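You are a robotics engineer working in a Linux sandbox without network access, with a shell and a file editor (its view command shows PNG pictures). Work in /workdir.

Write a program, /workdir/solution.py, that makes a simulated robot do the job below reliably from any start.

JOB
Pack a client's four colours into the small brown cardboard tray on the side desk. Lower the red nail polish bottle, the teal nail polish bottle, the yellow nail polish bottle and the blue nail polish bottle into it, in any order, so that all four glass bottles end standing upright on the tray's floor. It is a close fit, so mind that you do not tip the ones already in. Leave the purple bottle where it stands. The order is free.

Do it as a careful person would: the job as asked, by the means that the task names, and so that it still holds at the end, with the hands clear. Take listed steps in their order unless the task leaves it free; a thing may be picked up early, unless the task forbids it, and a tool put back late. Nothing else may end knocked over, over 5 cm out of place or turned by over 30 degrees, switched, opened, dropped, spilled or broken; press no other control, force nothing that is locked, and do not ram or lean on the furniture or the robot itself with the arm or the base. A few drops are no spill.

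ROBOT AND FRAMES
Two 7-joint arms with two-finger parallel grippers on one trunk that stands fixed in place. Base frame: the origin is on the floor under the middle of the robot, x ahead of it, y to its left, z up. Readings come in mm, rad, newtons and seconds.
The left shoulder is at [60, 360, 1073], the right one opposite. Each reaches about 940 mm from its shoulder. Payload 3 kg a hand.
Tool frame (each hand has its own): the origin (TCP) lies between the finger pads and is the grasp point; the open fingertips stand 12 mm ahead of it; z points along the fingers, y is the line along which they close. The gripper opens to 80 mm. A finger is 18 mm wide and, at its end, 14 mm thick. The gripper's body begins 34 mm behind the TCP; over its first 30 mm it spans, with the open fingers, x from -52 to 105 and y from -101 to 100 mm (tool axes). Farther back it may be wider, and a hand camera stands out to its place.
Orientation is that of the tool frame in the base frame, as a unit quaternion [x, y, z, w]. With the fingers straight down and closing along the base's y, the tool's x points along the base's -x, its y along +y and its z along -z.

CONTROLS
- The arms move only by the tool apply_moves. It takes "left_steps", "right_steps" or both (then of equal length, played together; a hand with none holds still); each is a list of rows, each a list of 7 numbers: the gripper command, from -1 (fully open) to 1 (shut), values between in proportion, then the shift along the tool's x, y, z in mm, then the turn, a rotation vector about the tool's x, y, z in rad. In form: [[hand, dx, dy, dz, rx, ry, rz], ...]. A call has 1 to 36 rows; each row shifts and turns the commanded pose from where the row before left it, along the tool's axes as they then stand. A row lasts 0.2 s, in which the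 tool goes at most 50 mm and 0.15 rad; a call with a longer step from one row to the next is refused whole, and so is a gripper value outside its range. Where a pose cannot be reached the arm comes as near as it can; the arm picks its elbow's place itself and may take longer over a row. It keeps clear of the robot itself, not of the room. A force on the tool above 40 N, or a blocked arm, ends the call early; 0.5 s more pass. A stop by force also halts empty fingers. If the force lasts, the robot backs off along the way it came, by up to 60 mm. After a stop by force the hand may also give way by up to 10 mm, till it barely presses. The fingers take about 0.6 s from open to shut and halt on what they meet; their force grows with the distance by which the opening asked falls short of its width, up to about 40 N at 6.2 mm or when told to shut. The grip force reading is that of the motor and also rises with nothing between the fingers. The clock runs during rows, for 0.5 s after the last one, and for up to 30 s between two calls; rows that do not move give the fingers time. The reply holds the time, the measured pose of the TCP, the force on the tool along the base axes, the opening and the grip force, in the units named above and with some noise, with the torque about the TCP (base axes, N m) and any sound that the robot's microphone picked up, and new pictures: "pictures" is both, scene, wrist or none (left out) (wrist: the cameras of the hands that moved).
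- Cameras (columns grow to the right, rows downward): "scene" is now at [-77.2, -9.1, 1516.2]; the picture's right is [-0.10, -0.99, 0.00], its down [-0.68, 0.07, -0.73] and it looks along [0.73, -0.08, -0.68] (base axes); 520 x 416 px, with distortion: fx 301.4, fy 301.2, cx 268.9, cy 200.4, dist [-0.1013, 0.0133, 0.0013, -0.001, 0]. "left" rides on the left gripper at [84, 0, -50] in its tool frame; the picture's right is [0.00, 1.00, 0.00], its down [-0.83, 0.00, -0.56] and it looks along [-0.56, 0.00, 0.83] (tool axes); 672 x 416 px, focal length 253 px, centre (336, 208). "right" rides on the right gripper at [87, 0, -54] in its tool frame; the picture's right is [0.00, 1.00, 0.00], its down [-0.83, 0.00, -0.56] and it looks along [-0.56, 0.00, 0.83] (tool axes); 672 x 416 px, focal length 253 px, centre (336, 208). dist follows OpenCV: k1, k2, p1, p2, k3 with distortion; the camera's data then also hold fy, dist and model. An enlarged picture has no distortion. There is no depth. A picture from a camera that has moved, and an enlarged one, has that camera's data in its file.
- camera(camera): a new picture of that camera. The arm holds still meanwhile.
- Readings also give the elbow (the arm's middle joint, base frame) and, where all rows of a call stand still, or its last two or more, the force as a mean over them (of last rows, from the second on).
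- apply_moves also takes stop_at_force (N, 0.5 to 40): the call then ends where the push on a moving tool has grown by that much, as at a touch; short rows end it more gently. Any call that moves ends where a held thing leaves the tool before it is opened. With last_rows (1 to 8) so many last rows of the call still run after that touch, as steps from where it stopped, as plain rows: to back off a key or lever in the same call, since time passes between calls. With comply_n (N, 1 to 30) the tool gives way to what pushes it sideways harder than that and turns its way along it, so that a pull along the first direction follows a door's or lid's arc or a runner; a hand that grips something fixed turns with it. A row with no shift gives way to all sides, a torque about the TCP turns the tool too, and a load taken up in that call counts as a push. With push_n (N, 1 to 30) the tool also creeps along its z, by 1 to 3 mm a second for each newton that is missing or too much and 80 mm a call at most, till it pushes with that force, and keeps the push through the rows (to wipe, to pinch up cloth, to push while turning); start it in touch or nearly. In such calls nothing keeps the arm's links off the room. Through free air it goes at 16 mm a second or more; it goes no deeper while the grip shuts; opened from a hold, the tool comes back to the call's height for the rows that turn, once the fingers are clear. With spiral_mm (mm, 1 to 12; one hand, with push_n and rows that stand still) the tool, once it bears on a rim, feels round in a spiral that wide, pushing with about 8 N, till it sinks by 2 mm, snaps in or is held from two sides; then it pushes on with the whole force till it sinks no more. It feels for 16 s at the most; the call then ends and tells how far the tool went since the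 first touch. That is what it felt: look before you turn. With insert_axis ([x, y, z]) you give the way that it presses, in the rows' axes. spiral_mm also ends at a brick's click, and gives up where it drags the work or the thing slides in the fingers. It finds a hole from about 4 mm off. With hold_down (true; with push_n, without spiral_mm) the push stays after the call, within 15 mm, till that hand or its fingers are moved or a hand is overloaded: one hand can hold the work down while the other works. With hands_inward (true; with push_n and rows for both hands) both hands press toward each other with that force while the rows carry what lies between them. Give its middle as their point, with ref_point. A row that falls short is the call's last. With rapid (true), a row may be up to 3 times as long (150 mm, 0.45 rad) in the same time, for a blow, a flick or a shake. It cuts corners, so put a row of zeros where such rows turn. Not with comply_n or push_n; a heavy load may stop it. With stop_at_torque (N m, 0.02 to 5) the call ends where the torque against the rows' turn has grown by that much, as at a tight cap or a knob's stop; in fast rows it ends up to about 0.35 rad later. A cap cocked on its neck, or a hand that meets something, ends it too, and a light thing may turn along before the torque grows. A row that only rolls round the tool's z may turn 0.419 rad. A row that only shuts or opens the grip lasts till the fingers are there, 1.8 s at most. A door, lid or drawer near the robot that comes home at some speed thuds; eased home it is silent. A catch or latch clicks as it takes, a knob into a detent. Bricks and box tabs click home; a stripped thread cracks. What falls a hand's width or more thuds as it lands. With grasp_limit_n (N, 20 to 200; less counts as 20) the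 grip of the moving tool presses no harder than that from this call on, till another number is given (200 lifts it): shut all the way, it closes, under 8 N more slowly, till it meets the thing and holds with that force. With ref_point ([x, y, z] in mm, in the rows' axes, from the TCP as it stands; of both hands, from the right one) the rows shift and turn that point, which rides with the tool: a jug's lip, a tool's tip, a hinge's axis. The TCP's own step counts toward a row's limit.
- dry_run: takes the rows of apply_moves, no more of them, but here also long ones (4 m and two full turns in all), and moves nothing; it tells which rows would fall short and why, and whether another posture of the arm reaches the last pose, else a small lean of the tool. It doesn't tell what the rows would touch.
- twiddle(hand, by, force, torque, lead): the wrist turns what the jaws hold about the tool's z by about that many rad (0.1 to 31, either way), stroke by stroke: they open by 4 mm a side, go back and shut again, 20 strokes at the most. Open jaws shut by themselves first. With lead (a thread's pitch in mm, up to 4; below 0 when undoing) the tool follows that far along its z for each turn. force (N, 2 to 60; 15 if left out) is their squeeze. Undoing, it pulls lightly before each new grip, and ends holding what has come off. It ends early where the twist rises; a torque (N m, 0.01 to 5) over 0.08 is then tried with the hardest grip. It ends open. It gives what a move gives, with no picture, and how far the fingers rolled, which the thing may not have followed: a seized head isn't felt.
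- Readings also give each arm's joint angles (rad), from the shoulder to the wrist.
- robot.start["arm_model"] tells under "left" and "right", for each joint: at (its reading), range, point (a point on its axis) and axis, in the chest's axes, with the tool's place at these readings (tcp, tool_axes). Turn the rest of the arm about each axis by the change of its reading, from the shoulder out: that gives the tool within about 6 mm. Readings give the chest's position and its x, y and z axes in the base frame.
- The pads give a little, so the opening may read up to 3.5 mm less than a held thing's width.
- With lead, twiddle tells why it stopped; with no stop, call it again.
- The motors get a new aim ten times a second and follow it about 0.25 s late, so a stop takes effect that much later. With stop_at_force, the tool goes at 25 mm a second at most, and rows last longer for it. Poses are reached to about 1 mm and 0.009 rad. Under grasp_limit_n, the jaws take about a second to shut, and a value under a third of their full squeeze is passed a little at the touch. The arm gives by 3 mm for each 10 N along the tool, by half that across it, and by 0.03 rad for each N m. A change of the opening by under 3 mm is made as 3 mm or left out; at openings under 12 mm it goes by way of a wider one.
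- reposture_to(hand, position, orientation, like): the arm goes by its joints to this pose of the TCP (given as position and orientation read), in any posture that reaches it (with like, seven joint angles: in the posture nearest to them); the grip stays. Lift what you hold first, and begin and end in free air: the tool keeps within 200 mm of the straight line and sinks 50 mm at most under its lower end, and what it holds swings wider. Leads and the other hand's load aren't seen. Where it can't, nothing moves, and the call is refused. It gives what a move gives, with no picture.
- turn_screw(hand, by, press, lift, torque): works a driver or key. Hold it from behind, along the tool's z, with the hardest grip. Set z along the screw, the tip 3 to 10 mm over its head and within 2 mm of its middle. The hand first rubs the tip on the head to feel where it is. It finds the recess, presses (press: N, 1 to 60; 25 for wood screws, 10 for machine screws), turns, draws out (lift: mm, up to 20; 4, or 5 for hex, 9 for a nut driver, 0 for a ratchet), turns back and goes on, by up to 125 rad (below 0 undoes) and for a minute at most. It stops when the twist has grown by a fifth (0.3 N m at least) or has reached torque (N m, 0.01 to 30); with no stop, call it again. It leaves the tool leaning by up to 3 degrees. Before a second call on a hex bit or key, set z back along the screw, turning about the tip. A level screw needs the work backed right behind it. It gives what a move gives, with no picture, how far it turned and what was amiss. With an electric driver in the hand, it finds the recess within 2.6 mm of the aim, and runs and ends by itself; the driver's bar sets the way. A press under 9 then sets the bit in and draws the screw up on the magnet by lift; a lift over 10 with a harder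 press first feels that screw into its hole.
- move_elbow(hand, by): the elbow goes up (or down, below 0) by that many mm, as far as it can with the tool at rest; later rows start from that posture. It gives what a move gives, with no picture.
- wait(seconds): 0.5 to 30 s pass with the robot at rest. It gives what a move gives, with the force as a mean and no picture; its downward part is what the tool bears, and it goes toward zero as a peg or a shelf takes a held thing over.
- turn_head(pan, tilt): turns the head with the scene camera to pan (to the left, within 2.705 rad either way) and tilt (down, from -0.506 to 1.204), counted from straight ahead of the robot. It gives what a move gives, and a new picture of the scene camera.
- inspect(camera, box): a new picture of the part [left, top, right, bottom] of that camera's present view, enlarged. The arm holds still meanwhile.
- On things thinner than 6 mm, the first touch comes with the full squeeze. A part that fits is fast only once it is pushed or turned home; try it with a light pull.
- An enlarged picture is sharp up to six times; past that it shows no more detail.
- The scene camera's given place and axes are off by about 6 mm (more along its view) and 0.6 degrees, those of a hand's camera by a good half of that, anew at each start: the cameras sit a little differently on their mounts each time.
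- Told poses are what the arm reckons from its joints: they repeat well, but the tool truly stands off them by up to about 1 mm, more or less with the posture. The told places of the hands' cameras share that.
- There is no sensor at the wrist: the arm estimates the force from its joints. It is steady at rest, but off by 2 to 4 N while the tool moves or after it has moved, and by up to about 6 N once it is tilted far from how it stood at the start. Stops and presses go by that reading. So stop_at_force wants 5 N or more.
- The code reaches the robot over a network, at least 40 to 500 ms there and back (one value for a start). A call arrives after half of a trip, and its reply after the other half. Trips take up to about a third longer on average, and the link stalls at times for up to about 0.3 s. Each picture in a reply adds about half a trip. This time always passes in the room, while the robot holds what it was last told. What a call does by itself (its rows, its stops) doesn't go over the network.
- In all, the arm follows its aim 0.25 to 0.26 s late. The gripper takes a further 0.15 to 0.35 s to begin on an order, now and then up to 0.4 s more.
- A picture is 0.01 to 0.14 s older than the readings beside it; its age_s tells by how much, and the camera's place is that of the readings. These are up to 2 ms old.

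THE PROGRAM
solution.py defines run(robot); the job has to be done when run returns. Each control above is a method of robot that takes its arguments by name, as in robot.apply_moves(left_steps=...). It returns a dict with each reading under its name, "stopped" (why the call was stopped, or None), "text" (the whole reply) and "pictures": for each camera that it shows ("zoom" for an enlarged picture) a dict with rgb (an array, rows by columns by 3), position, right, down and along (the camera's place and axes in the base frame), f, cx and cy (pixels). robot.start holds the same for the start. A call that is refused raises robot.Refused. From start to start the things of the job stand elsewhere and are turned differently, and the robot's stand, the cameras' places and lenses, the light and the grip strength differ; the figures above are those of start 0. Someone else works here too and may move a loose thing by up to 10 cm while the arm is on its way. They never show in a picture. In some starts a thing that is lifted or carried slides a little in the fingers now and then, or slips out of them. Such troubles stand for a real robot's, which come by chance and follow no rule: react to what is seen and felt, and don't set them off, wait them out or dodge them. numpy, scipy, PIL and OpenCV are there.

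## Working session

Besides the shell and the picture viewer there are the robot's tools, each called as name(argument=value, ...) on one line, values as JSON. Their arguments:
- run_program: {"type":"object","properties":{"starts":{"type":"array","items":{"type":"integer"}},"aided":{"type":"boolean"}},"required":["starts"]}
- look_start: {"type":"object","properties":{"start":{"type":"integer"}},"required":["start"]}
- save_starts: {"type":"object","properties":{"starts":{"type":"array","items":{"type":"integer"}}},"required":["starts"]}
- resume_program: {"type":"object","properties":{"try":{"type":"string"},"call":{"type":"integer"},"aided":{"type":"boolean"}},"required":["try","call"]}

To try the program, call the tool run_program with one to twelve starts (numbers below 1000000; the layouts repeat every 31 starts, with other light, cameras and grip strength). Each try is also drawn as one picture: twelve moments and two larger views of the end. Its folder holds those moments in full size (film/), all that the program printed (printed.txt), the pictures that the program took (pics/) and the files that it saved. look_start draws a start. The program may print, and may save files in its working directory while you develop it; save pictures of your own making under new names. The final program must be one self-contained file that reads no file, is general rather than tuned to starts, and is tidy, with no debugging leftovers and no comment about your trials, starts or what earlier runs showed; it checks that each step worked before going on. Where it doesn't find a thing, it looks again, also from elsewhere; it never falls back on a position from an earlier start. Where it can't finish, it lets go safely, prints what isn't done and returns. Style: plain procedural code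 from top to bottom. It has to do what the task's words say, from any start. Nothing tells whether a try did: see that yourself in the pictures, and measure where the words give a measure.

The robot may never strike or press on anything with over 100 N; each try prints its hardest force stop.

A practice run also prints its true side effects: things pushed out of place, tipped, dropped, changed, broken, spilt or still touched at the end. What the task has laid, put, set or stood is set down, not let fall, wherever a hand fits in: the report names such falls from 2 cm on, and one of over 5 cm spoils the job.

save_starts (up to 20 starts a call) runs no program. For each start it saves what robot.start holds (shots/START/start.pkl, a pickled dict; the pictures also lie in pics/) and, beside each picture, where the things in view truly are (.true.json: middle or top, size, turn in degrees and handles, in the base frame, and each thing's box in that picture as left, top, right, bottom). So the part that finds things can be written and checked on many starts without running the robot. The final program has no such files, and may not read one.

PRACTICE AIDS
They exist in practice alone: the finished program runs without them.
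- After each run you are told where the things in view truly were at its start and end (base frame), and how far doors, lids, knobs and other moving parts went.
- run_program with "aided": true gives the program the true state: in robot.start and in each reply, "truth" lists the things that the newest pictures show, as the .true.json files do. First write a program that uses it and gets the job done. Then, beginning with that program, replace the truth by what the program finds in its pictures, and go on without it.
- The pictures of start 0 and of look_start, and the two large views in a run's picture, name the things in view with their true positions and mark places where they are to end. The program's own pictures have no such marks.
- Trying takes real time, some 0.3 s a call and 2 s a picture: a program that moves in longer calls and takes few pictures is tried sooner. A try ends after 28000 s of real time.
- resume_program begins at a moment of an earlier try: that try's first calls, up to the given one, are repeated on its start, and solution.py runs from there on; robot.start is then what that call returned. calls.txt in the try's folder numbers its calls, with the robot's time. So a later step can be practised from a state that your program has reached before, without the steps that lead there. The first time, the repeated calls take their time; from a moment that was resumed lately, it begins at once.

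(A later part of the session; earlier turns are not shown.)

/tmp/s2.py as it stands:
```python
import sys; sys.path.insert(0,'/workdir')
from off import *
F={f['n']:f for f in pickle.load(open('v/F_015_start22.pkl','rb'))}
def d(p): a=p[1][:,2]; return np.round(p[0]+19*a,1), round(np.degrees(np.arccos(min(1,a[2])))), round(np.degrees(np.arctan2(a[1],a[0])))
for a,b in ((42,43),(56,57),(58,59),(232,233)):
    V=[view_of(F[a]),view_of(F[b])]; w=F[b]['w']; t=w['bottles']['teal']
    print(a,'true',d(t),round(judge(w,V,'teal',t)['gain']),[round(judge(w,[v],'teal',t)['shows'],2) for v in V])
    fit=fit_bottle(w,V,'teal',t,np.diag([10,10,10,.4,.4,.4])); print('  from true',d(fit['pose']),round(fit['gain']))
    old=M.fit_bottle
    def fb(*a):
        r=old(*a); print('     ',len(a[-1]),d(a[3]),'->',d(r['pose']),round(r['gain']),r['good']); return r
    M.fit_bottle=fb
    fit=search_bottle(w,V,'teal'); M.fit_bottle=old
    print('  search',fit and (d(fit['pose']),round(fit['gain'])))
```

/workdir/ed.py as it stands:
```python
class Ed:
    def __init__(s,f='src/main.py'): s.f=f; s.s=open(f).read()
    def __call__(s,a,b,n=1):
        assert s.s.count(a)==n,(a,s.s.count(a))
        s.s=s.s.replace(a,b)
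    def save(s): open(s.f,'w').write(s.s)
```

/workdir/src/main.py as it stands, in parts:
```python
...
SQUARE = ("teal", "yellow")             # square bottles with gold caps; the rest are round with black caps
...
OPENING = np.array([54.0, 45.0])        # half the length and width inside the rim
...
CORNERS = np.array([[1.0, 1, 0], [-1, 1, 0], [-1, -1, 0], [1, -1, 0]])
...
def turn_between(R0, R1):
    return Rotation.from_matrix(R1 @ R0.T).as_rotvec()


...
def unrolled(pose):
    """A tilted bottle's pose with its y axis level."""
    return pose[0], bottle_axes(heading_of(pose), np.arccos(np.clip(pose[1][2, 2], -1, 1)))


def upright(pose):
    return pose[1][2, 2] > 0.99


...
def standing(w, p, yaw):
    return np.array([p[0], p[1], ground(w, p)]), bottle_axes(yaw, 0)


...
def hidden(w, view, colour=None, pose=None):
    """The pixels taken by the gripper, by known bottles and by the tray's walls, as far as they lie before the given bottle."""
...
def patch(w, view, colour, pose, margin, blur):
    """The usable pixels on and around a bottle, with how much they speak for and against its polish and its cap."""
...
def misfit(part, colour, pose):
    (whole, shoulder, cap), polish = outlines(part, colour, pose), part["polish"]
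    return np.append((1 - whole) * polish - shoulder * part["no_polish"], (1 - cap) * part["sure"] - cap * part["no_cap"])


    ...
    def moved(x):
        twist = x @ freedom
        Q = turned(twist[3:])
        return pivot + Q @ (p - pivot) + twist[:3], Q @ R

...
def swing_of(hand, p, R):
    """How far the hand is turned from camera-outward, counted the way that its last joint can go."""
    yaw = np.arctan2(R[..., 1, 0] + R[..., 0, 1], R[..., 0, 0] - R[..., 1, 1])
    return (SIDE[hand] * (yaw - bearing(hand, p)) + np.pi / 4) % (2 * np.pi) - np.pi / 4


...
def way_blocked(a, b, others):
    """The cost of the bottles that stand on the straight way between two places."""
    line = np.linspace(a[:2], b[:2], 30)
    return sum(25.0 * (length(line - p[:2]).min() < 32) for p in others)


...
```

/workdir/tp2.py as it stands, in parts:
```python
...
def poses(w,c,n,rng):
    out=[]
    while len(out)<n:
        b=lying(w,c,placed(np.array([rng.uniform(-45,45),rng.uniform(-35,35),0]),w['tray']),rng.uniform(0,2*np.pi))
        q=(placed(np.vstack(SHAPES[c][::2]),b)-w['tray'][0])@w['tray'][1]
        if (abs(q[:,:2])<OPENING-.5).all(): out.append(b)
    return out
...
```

```bash
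cd /workdir; cat > /tmp/e1.py <<'E'
import sys; sys.path.insert(0,'/workdir')
from ed import Ed
rep=Ed()
rep('''        light, clear = (cv2.warpPerspective(image.astype(np.float32), warp, (2 * n + 1, 2 * n + 1),
                                            flags=cv2.INTER_LINEAR | cv2.WARP_INVERSE_MAP) for image in (view["maps"]["light"], ~mask))
''','''        light, clear = (cv2.warpPerspective(image.astype(np.float32), warp, (2 * n + 1, 2 * n + 1),
                                            flags=cv2.INTER_LINEAR | cv2.WARP_INVERSE_MAP)
                        for image in (view["maps"]["light"], ~mask))
''')
rep('''            sides += [[np.roll(cv2.blur(image, box), -sign * half[1 - axis], axis) for image in (sign * rise, shows)] for sign in (1, -1)]
''','''            sides += [[np.roll(cv2.blur(image, box), -sign * half[1 - axis], axis) for image in (sign * rise, shows)]
                      for sign in (1, -1)]
''')
rep('''        sums += [[shoulder @ polish, shoulder @ part["no_polish"]], [cap @ part["may"], cap @ part["no_cap"]], [whole @ polish, (1 - whole) @ polish]]
''','''        sums += [[shoulder @ polish, shoulder @ part["no_polish"]],
                 [cap @ part["may"], cap @ part["no_cap"]],
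                 [whole @ polish, (1 - whole) @ polish]]
''')
rep('''    x = np.zeros(len(freedom))
    for margin, blur in ((16, 3), (7, 1)):
        parts = [patch(w, view, colour, moved(x), margin, blur) for view in views]
        x = least_squares(lambda x: np.concatenate([misfit(part, colour, moved(x)) * part["step"] / part["scale"] for part in parts] + [2 * x]),
                          x, xtol=1e-3, ftol=1e-3, max_nfev=15).x
''','''    def errors(x, parts):
        return np.concatenate([misfit(part, colour, moved(x)) * part["step"] / part["scale"] for part in parts] + [2 * x])

    x = np.zeros(len(freedom))
    for margin, blur in ((16, 3), (7, 1)):
        parts = [patch(w, view, colour, moved(x), margin, blur) for view in views]
        x = least_squares(errors, x, xtol=1e-3, ftol=1e-3, max_nfev=15, args=(parts,)).x
''')
rep('''        mask = cv2.morphologyEx(((view["maps"][colour] > 0.5) & ~hidden(w, view, colour)).astype(np.uint8), cv2.MORPH_CLOSE, np.ones((5, 5)))
        _, _, stats, middles = cv2.connectedComponentsWithStats(mask)
''','''        mask = ((view["maps"][colour] > 0.5) & ~hidden(w, view, colour)).astype(np.uint8)
        _, _, stats, middles = cv2.connectedComponentsWithStats(cv2.morphologyEx(mask, cv2.MORPH_CLOSE, np.ones((5, 5))))
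''')
rep('''as it may have swung between the pads, or slid outward and with that sideways."""''','''as it may have swung or slid between the pads."""''')
rep('''    return np.array([[[-9, g, -7], [9, g + 14, 12]], [[-10, g + 3, -12], [10, g + 19, -7]], [[-11, g + 6, -34], [11, g + 26, -12]],
                     [[-52, 0, -110], [52, 101, -34]], [[52, 0, -100], [93, 20, -34]], [[93, 0, -100], [106, 20, -48]],
                     [[-58, 0, -260], [58, 58, -110]]])
''','''    return np.array([[[-9, g, -7], [9, g + 14, 12]],
                     [[-10, g + 3, -12], [10, g + 19, -7]], [[-11, g + 6, -34], [11, g + 26, -12]],
                     [[-52, 0, -110], [52, 101, -34]],
                     [[52, 0, -100], [93, 20, -34]], [[93, 0, -100], [106, 20, -48]],
                     [[-58, 0, -260], [58, 58, -110]]])
''')
rep('''    walls = np.vstack([np.linspace(a, b, 10, endpoint=False) for a, b in zip(CORNERS, np.roll(CORNERS, 1, 0))]) * [*(OPENING + 1), 0]
''','''    corners = CORNERS * [*(OPENING + 1), 0]
    walls = np.linspace(corners, np.roll(corners, 1, 0), 10, endpoint=False).reshape(-1, 3)
''')
rep('''            rest += way_blocked(sites[colour][0], sites[slot][0], [sites[s][0] for s in present] + [bottles[c][0] for c in bottles if c not in ready])
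''','''            rest += way_blocked(sites[colour][0], sites[slot][0],
                                [sites[s][0] for s in present] + [bottles[c][0] for c in bottles if c not in ready])
''')
rep('''                cost = cost + abs(swing_of(hand, p0, R0)[:, :, None] - swing_of(hand, p1, R1)[:, None]) + askew * (colour in SQUARE)
''','''                cost += abs(swing_of(hand, p0, R0)[:, :, None] - swing_of(hand, p1, R1)[:, None]) + askew * (colour in SQUARE)
''')
rep('''                                 pick=(picks[hand][0][pick_at], picks[hand][1][pick_at]), place=(place[0][place_at], place[1][place_at]))))
''','''                                 pick=(picks[hand][0][pick_at], picks[hand][1][pick_at]),
                                 place=(place[0][place_at], place[1][place_at]))))
''')
rep('''    for (stand, spot, second), heading in itertools.product(sorted(sites, key=lambda site: site[0])[:16], np.arange(12) * np.pi / 6):
''','''    sites.sort(key=lambda site: site[0])
    for (stand, spot, second), heading in itertools.product(sites[:16], np.arange(12) * np.pi / 6):
''')
rep('''    rows = [[0, *((p1 - p0) @ R0).tolist(), *(turn_between(R0, R1) @ R0).tolist()] for (p0, R0), (p1, R1) in zip(poses, poses[1:])]
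''','''    rows = [[0, *((p1 - p0) @ R0).tolist(), *(turn_between(R0, R1) @ R0).tolist()]
            for (p0, R0), (p1, R1) in zip(poses, poses[1:])]
''')
rep('''    w["bottles"][colour] = standing(w, foot, np.arctan2(axes[1, 0], axes[0, 0])) if upright(step["goal"]) else unrolled((foot, axes))
''','''    w["bottles"][colour] = (standing(w, foot, np.arctan2(axes[1, 0], axes[0, 0])) if upright(step["goal"])
                            else unrolled((foot, axes)))
''')
rep.save()
E
python /tmp/e1.py; cp src/main.py solution.py; python -m py_compile solution.py; export OMP_NUM_THREADS=1; python /tmp/s2.py | grep search; md5sum solution.py
```

```text
b05d63aeee84a12046908f4c15a44d59  solution.py
Traceback (most recent call last):
  File "/tmp/s2.py", line 3, in <module>
    F={f['n']:f for f in pickle.load(open('v/F_015_start22.pkl','rb'))}
                                     ~~~~^^^^^^^^^^^^^^^^^^^^^^^^^^^^
FileNotFoundError: [Errno 2] No such file or directory: 'v/F_015_start22.pkl'
```

```bash
cd /workdir; export OMP_NUM_THREADS=1; sed -i 's/F_015_start22/X_015_start22/' /tmp/s2.py; python /tmp/s2.py | grep search
```

```text
  search ((array([663.4, -14.5, 795.6]), 58, -57), 4702)
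  search ((array([663.9, -12.7, 796.8]), 59, -61), 3047)
  search ((array([662. , -12.8, 794.2]), 63, -58), 5119)
  search ((array([667.6, -20.8, 785.5]), 90, -46), 4940)
```

run_program(starts=[100,101,102,103,104,105])

```text
start 100: the program ran to its end; ended at 135 s after 58 calls; force stops 0; side effects: none; picture: runs/019_start100/film.png
truly, at the start (base frame, mm): nail polish bottle middle [807.0, 0.0, 789.0], turned -45.0 degrees; trinket tray top [807.0, -170.0, 773.0], turned -47.0 degrees; nail polish bottle middle [701.0, -64.0, 789.0], turned -45.0 degrees; nail polish bottle middle [637.0, -170.0, 789.0], turned -45.0 degrees; nail polish bottle middle [708.0, -283.0, 789.0], turned -45.0 degrees; nail polish bottle cap middle [708.0, -283.0, 826.0], turned -45.0 degrees; nail polish bottle cap middle [637.0, -170.0, 826.0], turned -45.0 degrees; nail polish bottle cap middle [871.0, -333.0, 826.0], turned -45.0 degrees; nail polish bottle cap middle [701.0, -64.0, 826.0], turned -45.0 degrees; trinket tray middle [807.0, -170.0, 788.0], turned -45.0 degrees; nail polish bottle middle [871.0, -333.0, 789.0], turned -45.0 degrees; nail art chest first left drawer middle [460.0, -702.0, 907.0], slid to 0.0 (shut 0.0, open 92.0)
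truly, at the end (base frame, mm): nail polish bottle middle [843.0, -174.0, 792.0], turned -60.0 degrees; trinket tray top [807.0, -170.0, 773.0], turned -47.0 degrees; nail polish bottle middle [803.0, -137.0, 792.0], turned -47.0 degrees; nail polish bottle middle [772.0, -167.0, 792.0], turned -45.0 degrees; nail polish bottle middle [811.0, -204.0, 792.0], turned -40.0 degrees; nail art chest first left drawer middle [460.0, -702.0, 907.0], slid to 0.0 (shut 0.0, open 92.0); nail art chest second left drawer middle [460.0, -702.0, 858.0], slid to 0.0 (shut 0.0, open 92.0); nail art chest third left drawer middle [460.0, -702.0, 809.0], slid to 0.0 (shut 0.0, open 92.0); nail art chest first centre drawer middle [390.0, -772.0, 907.0], slid to 0.0 (shut 0.0, open 92.0); nail art chest fourth left drawer middle [460.0, -702.0, 760.0], slid to -0.0 (shut 0.0, open 92.0); nail art chest second centre drawer middle [390.0, -772.0, 858.0], slid to 0.0 (shut 0.0, open 92.0)
truly, parts that move: nail art chest first left drawer slides from 0 (shut) to 92 (open) mm: 0 at the start, 0 to 0 on the way, 0 at the end; nail art chest second left drawer slides from 0 (shut) to 92 (open) mm: 0 at the start, 0 to 0 on the way, 0 at the end; nail art chest third left drawer slides from 0 (shut) to 92 (open) mm: 0 at the start, 0 to 0 on the way, 0 at the end; nail art chest first centre drawer slides from 0 (shut) to 92 (open) mm: 0 at the start, 0 to 0 on the way, 0 at the end; nail art chest fourth left drawer slides from 0 (shut) to 92 (open) mm: -0 at the start, -0 to -0 on the way, -0 at the end; nail art chest second centre drawer slides from 0 (shut) to 92 (open) mm: 0 at the start, 0 to 0 on the way, 0 at the end
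All four bottles stand in the tray.

start 101: the program ran to its end; ended at 361 s after 139 calls; force stops 0; side effects: none; picture: runs/019_start101/film.png
truly, at the start (base frame, mm): nail polish bottle middle [827.0, -20.0, 789.0], turned -45.0 degrees; trinket tray top [827.0, -190.0, 773.0], turned -47.0 degrees; nail polish bottle middle [721.0, -84.0, 789.0], turned -45.0 degrees; nail polish bottle middle [657.0, -190.0, 789.0], turned -45.0 degrees; nail polish bottle middle [728.0, -303.0, 789.0], turned -45.0 degrees; nail polish bottle cap middle [721.0, -84.0, 826.0], turned -45.0 degrees; nail polish bottle cap middle [827.0, -20.0, 826.0], turned -45.0 degrees; nail art chest first left drawer middle [425.0, -666.0, 907.0], slid to 0.0 (shut 0.0, open 92.0); nail polish bottle cap middle [728.0, -303.0, 826.0], turned -45.0 degrees; nail art chest second left drawer middle [425.0, -666.0, 858.0], slid to 0.0 (shut 0.0, open 92.0); nail polish bottle cap middle [657.0, -190.0, 826.0], turned -45.0 degrees; nail art chest third left drawer middle [425.0, -666.0, 809.0], slid to 0.0 (shut 0.0, open 92.0); nail art chest first centre drawer middle [355.0, -736.0, 907.0], slid to 0.0 (shut 0.0, open 92.0); nail art chest fourth left drawer middle [425.0, -666.0, 760.0], slid to -0.0 (shut 0.0, open 92.0); nail art chest second centre drawer middle [355.0, -736.0, 858.0], slid to 0.0 (shut 0.0, open 92.0); nail art chest middle [361.0, -742.0, 840.0], turned -135.0 degrees
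truly, at the end (base frame, mm): nail polish bottle middle [862.0, -192.0, 792.0], turned -49.0 degrees; trinket tray top [827.0, -190.0, 773.0], turned -47.0 degrees; nail polish bottle middle [795.0, -185.0, 792.0], turned -45.0 degrees; nail polish bottle middle [822.0, -157.0, 792.0], turned -55.0 degrees; nail polish bottle middle [831.0, -223.0, 792.0], turned -40.0 degrees; nail art chest first left drawer middle [425.0, -666.0, 907.0], slid to 0.0 (shut 0.0, open 92.0); nail art chest second left drawer middle [425.0, -666.0, 858.0], slid to 0.0 (shut 0.0, open 92.0); nail art chest third left drawer middle [425.0, -666.0, 809.0], slid to 0.0 (shut 0.0, open 92.0); nail art chest first centre drawer middle [355.0, -736.0, 907.0], slid to 0.0 (shut 0.0, open 92.0); nail art chest fourth left drawer middle [425.0, -666.0, 760.0], slid to -0.0 (shut 0.0, open 92.0); nail art chest second centre drawer middle [355.0, -736.0, 858.0], slid to 0.0 (shut 0.0, open 92.0); nail art chest middle [361.0, -742.0, 840.0], turned -135.0 degrees; nail art chest third centre drawer middle [355.0, -736.0, 809.0], slid to 0.0 (shut 0.0, open 92.0)
truly, parts that move: nail art chest first left drawer slides from 0 (shut) to 92 (open) mm: 0 at the start, 0 to 0 on the way, 0 at the end; nail art chest second left drawer slides from 0 (shut) to 92 (open) mm: 0 at the start, 0 to 0 on the way, 0 at the end; nail art chest third left drawer slides from 0 (shut) to 92 (open) mm: 0 at the start, 0 to 0 on the way, 0 at the end; nail art chest first centre drawer slides from 0 (shut) to 92 (open) mm: 0 at the start, 0 to 0 on the way, 0 at the end; nail art chest fourth left drawer slides from 0 (shut) to 92 (open) mm: -0 at the start, -0 to -0 on the way, -0 at the end; nail art chest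 second centre drawer slides from 0 (shut) to 92 (open) mm: 0 at the start, 0 to 0 on the way, 0 at the end; nail art chest third centre drawer slides from 0 (shut) to 92 (open) mm: 0 at the start, 0 to 0 on the way, 0 at the end
The yellow bottle slipped out of the fingers.
The yellow bottle slipped out of the fingers.
The teal bottle slipped out of the fingers.
All four bottles stand in the tray.

start 102: the program ran to its end; ended at 145 s after 58 calls; force stops 0; side effects: none; picture: runs/019_start102/film.png
truly, at the start (base frame, mm): nail polish bottle middle [807.0, 142.0, 789.0], turned -45.0 degrees; trinket tray top [807.0, -28.0, 773.0], turned -47.0 degrees; nail polish bottle middle [701.0, 78.0, 789.0], turned -45.0 degrees; nail polish bottle middle [637.0, -28.0, 789.0], turned -45.0 degrees; nail polish bottle middle [708.0, -141.0, 789.0], turned -45.0 degrees; nail polish bottle cap middle [708.0, -141.0, 826.0], turned -45.0 degrees; nail polish bottle cap middle [637.0, -28.0, 826.0], turned -45.0 degrees; nail art chest first left drawer middle [566.0, -596.0, 907.0], slid to 0.0 (shut 0.0, open 92.0); nail polish bottle cap middle [701.0, 78.0, 826.0], turned -45.0 degrees; nail art chest second left drawer middle [566.0, -596.0, 858.0], slid to 0.0 (shut 0.0, open 92.0); star charm middle [565.0, -569.0, 798.0], turned -70.0 degrees; nail polish bottle cap middle [870.0, -190.0, 826.0], turned -45.0 degrees; nail art chest third left drawer middle [566.0, -596.0, 809.0], slid to 0.0 (shut 0.0, open 92.0); nail polish bottle middle [870.0, -190.0, 789.0], turned -45.0 degrees; nail art chest fourth left drawer middle [566.0, -596.0, 760.0], slid to -0.0 (shut 0.0, open 92.0); nail polish bottle cap middle [807.0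, 142.0, 826.0], turned -45.0 degrees
truly, at the end (base frame, mm): nail polish bottle middle [806.0, 4.0, 792.0], turned -50.0 degrees; trinket tray top [807.0, -28.0, 773.0], turned -47.0 degrees; nail polish bottle middle [839.0, -31.0, 792.0], turned -45.0 degrees; nail polish bottle middle [773.0, -23.0, 792.0], turned -42.0 degrees; nail polish bottle middle [810.0, -59.0, 792.0], turned -41.0 degrees; nail art chest first left drawer middle [566.0, -596.0, 907.0], slid to 0.0 (shut 0.0, open 92.0); nail art chest second left drawer middle [566.0, -596.0, 858.0], slid to 0.0 (shut 0.0, open 92.0); nail art chest first centre drawer middle [496.0, -666.0, 907.0], slid to 0.0 (shut 0.0, open 92.0); nail art chest third left drawer middle [566.0, -596.0, 809.0], slid to 0.0 (shut 0.0, open 92.0); nail art chest second centre drawer middle [496.0, -666.0, 858.0], slid to 0.0 (shut 0.0, open 92.0); nail art chest middle [502.0, -672.0, 840.0], turned -135.0 degrees; nail art chest third centre drawer middle [496.0, -666.0, 809.0], slid to 0.0 (shut 0.0, open 92.0); nail art chest fourth left drawer middle [566.0, -596.0, 760.0], slid to -0.0 (shut 0.0, open 92.0); nail art chest first right drawer middle [426.0, -735.0, 907.0], slid to 0.0 (shut 0.0, open 92.0); nail art chest second right drawer middle [426.0, -735.0, 858.0], slid to 0.0 (shut 0.0, open 92.0); nail art chest fourth centre drawer middle [496.0, -666.0, 760.0], slid to -0.0 (shut 0.0, open 92.0)
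truly, parts that move: nail art chest first left drawer slides from 0 (shut) to 92 (open) mm: 0 at the start, 0 to 0 on the way, 0 at the end; nail art chest second left drawer slides from 0 (shut) to 92 (open) mm: 0 at the start, 0 to 0 on the way, 0 at the end; nail art chest third left drawer slides from 0 (shut) to 92 (open) mm: 0 at the start, 0 to 0 on the way, 0 at the end; nail art chest fourth left drawer slides from 0 (shut) to 92 (open) mm: -0 at the start, -0 to -0 on the way, -0 at the end; nail art chest first centre drawer slides from 0 (shut) to 92 (open) mm: 0 at the start, 0 to 0 on the way, 0 at the end; nail art chest second centre drawer slides from 0 (shut) to 92 (open) mm: 0 at the start, 0 to 0 on the way, 0 at the end; nail art chest third centre drawer slides from 0 (shut) to 92 (open) mm: 0 at the start, 0 to 0 on the way, 0 at the end; nail art chest first right drawer slides from 0 (shut) to 92 (open) mm: 0 at the start, 0 to 0 on the way, 0 at the end
All four bottles stand in the tray.

start 103: the program ran to its end; ended at 138 s after 56 calls; force stops 0; side effects: none; picture: runs/019_start103/film.png
truly, at the start (base frame, mm): nail polish bottle middle [772.0, 34.0, 789.0], turned -45.0 degrees; trinket tray top [772.0, -136.0, 773.0], turned -47.0 degrees; nail polish bottle middle [666.0, -30.0, 789.0], turned -45.0 degrees; nail polish bottle middle [602.0, -136.0, 789.0], turned -45.0 degrees; nail polish bottle middle [673.0, -249.0, 789.0], turned -45.0 degrees; nail polish bottle cap middle [772.0, 34.0, 826.0], turned -45.0 degrees; nail polish bottle cap middle [666.0, -30.0, 826.0], turned -45.0 degrees; nail polish bottle cap middle [602.0, -136.0, 826.0], turned -45.0 degrees; nail polish bottle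 cap middle [673.0, -249.0, 826.0], turned -45.0 degrees; nail art chest first left drawer middle [424.0, -667.0, 907.0], slid to 0.0 (shut 0.0, open 92.0); star charm middle [420.0, -640.0, 847.0], turned -48.0 degrees; trinket tray middle [772.0, -136.0, 788.0], turned -45.0 degrees; nail art chest second left drawer middle [424.0, -667.0, 858.0], slid to 0.0 (shut 0.0, open 92.0); nail art chest third left drawer middle [424.0, -667.0, 809.0], slid to 0.0 (shut 0.0, open 92.0)
truly, at the end (base frame, mm): nail polish bottle middle [807.0, -139.0, 792.0], turned -60.0 degrees; trinket tray top [772.0, -136.0, 773.0], turned -47.0 degrees; nail polish bottle middle [768.0, -102.0, 792.0], turned -48.0 degrees; nail polish bottle middle [738.0, -132.0, 792.0], turned -22.0 degrees; nail polish bottle middle [776.0, -168.0, 792.0], turned -50.0 degrees; nail art chest first left drawer middle [424.0, -667.0, 907.0], slid to 0.0 (shut 0.0, open 92.0); nail art chest second left drawer middle [424.0, -667.0, 858.0], slid to 0.0 (shut 0.0, open 92.0); nail art chest third left drawer middle [424.0, -667.0, 809.0], slid to 0.0 (shut 0.0, open 92.0); nail art chest first centre drawer middle [355.0, -736.0, 907.0], slid to 0.0 (shut 0.0, open 92.0); nail art chest fourth left drawer middle [424.0, -667.0, 760.0], slid to -0.0 (shut 0.0, open 92.0); nail art chest second centre drawer middle [355.0, -736.0, 858.0], slid to 0.0 (shut 0.0, open 92.0); nail art chest middle [361.0, -742.0, 840.0], turned -135.0 degrees; nail art chest third centre drawer middle [355.0, -736.0, 809.0], slid to 0.0 (shut 0.0, open 92.0); nail polish bottle cap middle [738.0, -132.0, 829.0], turned -22.0 degrees
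truly, parts that move: nail art chest first left drawer slides from 0 (shut) to 92 (open) mm: 0 at the start, 0 to 0 on the way, 0 at the end; nail art chest second left drawer slides from 0 (shut) to 92 (open) mm: 0 at the start, 0 to 0 on the way, 0 at the end; nail art chest third left drawer slides from 0 (shut) to 92 (open) mm: 0 at the start, 0 to 0 on the way, 0 at the end; nail art chest first centre drawer slides from 0 (shut) to 92 (open) mm: 0 at the start, 0 to 0 on the way, 0 at the end; nail art chest fourth left drawer slides from 0 (shut) to 92 (open) mm: -0 at the start, -0 to -0 on the way, -0 at the end; nail art chest second centre drawer slides from 0 (shut) to 92 (open) mm: 0 at the start, 0 to 0 on the way, 0 at the end; nail art chest third centre drawer slides from 0 (shut) to 92 (open) mm: 0 at the start, 0 to 0 on the way, 0 at the end
All four bottles stand in the tray.

start 104: the program ran to its end; ended at 145 s after 59 calls; force stops 0; side effects: none; picture: runs/019_start104/film.png
truly, at the start (base frame, mm): nail polish bottle middle [782.0, 188.0, 789.0], turned -45.0 degrees; trinket tray top [782.0, 19.0, 773.0], turned -47.0 degrees; nail polish bottle middle [676.0, 125.0, 789.0], turned -45.0 degrees; nail polish bottle middle [612.0, 19.0, 789.0], turned -45.0 degrees; nail polish bottle middle [683.0, -94.0, 789.0], turned -45.0 degrees; nail polish bottle cap middle [683.0, -94.0, 826.0], turned -45.0 degrees; nail polish bottle cap middle [612.0, 19.0, 826.0], turned -45.0 degrees; nail polish bottle cap middle [846.0, -144.0, 826.0], turned -45.0 degrees; nail polish bottle cap middle [676.0, 125.0, 826.0], turned -45.0 degrees; trinket tray middle [782.0, 19.0, 788.0], turned -45.0 degrees; nail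 polish bottle middle [846.0, -144.0, 789.0], turned -45.0 degrees; nail polish bottle cap middle [782.0, 188.0, 826.0], turned -45.0 degrees
truly, at the end (base frame, mm): nail polish bottle middle [818.0, 16.0, 792.0], turned -60.0 degrees; trinket tray top [782.0, 19.0, 773.0], turned -47.0 degrees; nail polish bottle middle [777.0, 53.0, 792.0], turned -48.0 degrees; nail polish bottle middle [748.0, 23.0, 792.0], turned -48.0 degrees; nail polish bottle middle [786.0, -14.0, 792.0], turned -41.0 degrees; nail art chest first left drawer middle [425.0, -666.0, 907.0], slid to 0.0 (shut 0.0, open 92.0); nail art chest second left drawer middle [425.0, -666.0, 858.0], slid to 0.0 (shut 0.0, open 92.0); nail art chest third left drawer middle [425.0, -666.0, 809.0], slid to 0.0 (shut 0.0, open 92.0); nail art chest first centre drawer middle [355.0, -736.0, 907.0], slid to 0.0 (shut 0.0, open 92.0); nail art chest fourth left drawer middle [425.0, -666.0, 760.0], slid to -0.0 (shut 0.0, open 92.0); nail art chest second centre drawer middle [355.0, -736.0, 858.0], slid to 0.0 (shut 0.0, open 92.0); nail art chest middle [361.0, -742.0, 840.0], turned -135.0 degrees; nail art chest third centre drawer middle [355.0, -736.0, 809.0], slid to 0.0 (shut 0.0, open 92.0)
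truly, parts that move: nail art chest third left drawer slides from 0 (shut) to 92 (open) mm: 0 at the start, 0 to 0 on the way, 0 at the end; nail art chest fourth left drawer slides from 0 (shut) to 92 (open) mm: -0 at the start, -0 to -0 on the way, -0 at the end; nail art chest first left drawer slides from 0 (shut) to 92 (open) mm: 0 at the start, 0 to 0 on the way, 0 at the end; nail art chest second left drawer slides from 0 (shut) to 92 (open) mm: 0 at the start, 0 to 0 on the way, 0 at the end; nail art chest first centre drawer slides from 0 (shut) to 92 (open) mm: 0 at the start, 0 to 0 on the way, 0 at the end; nail art chest second centre drawer slides from 0 (shut) to 92 (open) mm: 0 at the start, 0 to 0 on the way, 0 at the end; nail art chest third centre drawer slides from 0 (shut) to 92 (open) mm: 0 at the start, 0 to 0 on the way, 0 at the end
All four bottles stand in the tray.

start 105: the program ran to its end; ended at 150 s after 59 calls; force stops 0; side effects: none; picture: runs/019_start105/film.png
truly, at the start (base frame, mm): nail polish bottle middle [808.0, -1.0, 789.0], turned -45.0 degrees; trinket tray top [808.0, -171.0, 773.0], turned -47.0 degrees; nail polish bottle middle [701.0, -65.0, 789.0], turned -45.0 degrees; nail polish bottle middle [638.0, -171.0, 789.0], turned -45.0 degrees; nail polish bottle middle [709.0, -284.0, 789.0], turned -45.0 degrees; nail polish bottle cap middle [709.0, -284.0, 826.0], turned -45.0 degrees; nail polish bottle cap middle [808.0, -1.0, 826.0], turned -45.0 degrees; nail polish bottle cap middle [701.0, -65.0, 826.0], turned -45.0 degrees; nail polish bottle cap middle [638.0, -171.0, 826.0], turned -45.0 degrees; nail art chest first left drawer middle [424.0, -667.0, 907.0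], slid to 0.0 (shut 0.0, open 92.0); nail art chest second left drawer middle [424.0, -667.0, 858.0], slid to 0.0 (shut 0.0, open 92.0); nail polish bottle cap middle [871.0, -334.0, 826.0], turned -45.0 degrees; nail polish bottle middle [871.0, -334.0, 789.0], turned -45.0 degrees; nail art chest third left drawer middle [424.0, -667.0, 809.0], slid to 0.0 (shut 0.0, open 92.0); trinket tray middle [808.0, -171.0, 788.0], turned -45.0 degrees; nail art chest fourth left drawer middle [424.0, -667.0, 760.0], slid to -0.0 (shut 0.0, open 92.0)
truly, at the end (base frame, mm): nail polish bottle middle [842.0, -175.0, 792.0], turned -60.0 degrees; trinket tray top [808.0, -171.0, 773.0], turned -47.0 degrees; nail polish bottle middle [805.0, -137.0, 792.0], turned -49.0 degrees; nail polish bottle middle [773.0, -166.0, 792.0], turned -41.0 degrees; nail polish bottle middle [812.0, -204.0, 792.0], turned -40.0 degrees; nail art chest first left drawer middle [424.0, -667.0, 907.0], slid to 0.0 (shut 0.0, open 92.0); nail art chest second left drawer middle [424.0, -667.0, 858.0], slid to 0.0 (shut 0.0, open 92.0); nail art chest third left drawer middle [424.0, -667.0, 809.0], slid to 0.0 (shut 0.0, open 92.0); nail art chest first centre drawer middle [355.0, -736.0, 907.0], slid to 0.0 (shut 0.0, open 92.0); nail art chest fourth left drawer middle [424.0, -667.0, 760.0], slid to -0.0 (shut 0.0, open 92.0); nail art chest second centre drawer middle [355.0, -736.0, 858.0], slid to 0.0 (shut 0.0, open 92.0); nail art chest middle [361.0, -742.0, 840.0], turned -135.0 degrees; nail art chest third centre drawer middle [355.0, -736.0, 809.0], slid to 0.0 (shut 0.0, open 92.0)
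truly, parts that move: nail art chest first left drawer slides from 0 (shut) to 92 (open) mm: 0 at the start, 0 to 0 on the way, 0 at the end; nail art chest second left drawer slides from 0 (shut) to 92 (open) mm: 0 at the start, 0 to 0 on the way, 0 at the end; nail art chest third left drawer slides from 0 (shut) to 92 (open) mm: 0 at the start, 0 to 0 on the way, 0 at the end; nail art chest fourth left drawer slides from 0 (shut) to 92 (open) mm: -0 at the start, -0 to -0 on the way, -0 at the end; nail art chest first centre drawer slides from 0 (shut) to 92 (open) mm: 0 at the start, 0 to 0 on the way, 0 at the end; nail art chest second centre drawer slides from 0 (shut) to 92 (open) mm: 0 at the start, 0 to 0 on the way, 0 at the end; nail art chest third centre drawer slides from 0 (shut) to 92 (open) mm: 0 at the start, 0 to 0 on the way, 0 at the end
All four bottles stand in the tray.
```

```bash
cd /workdir; md5sum solution.py src/main.py; wc -l solution.py; ls runs | tail -12; ls runs/019_start101
```

```text
b05d63aeee84a12046908f4c15a44d59  solution.py
b05d63aeee84a12046908f4c15a44d59  src/main.py
1110 solution.py
017_start29
017_start30
018_start31
018_start33
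018_start35
018_start37
019_start100
019_start101
019_start102
019_start103
019_start104
019_start105
calls.txt
film
film.png
pics
printed.txt
solution.py
```

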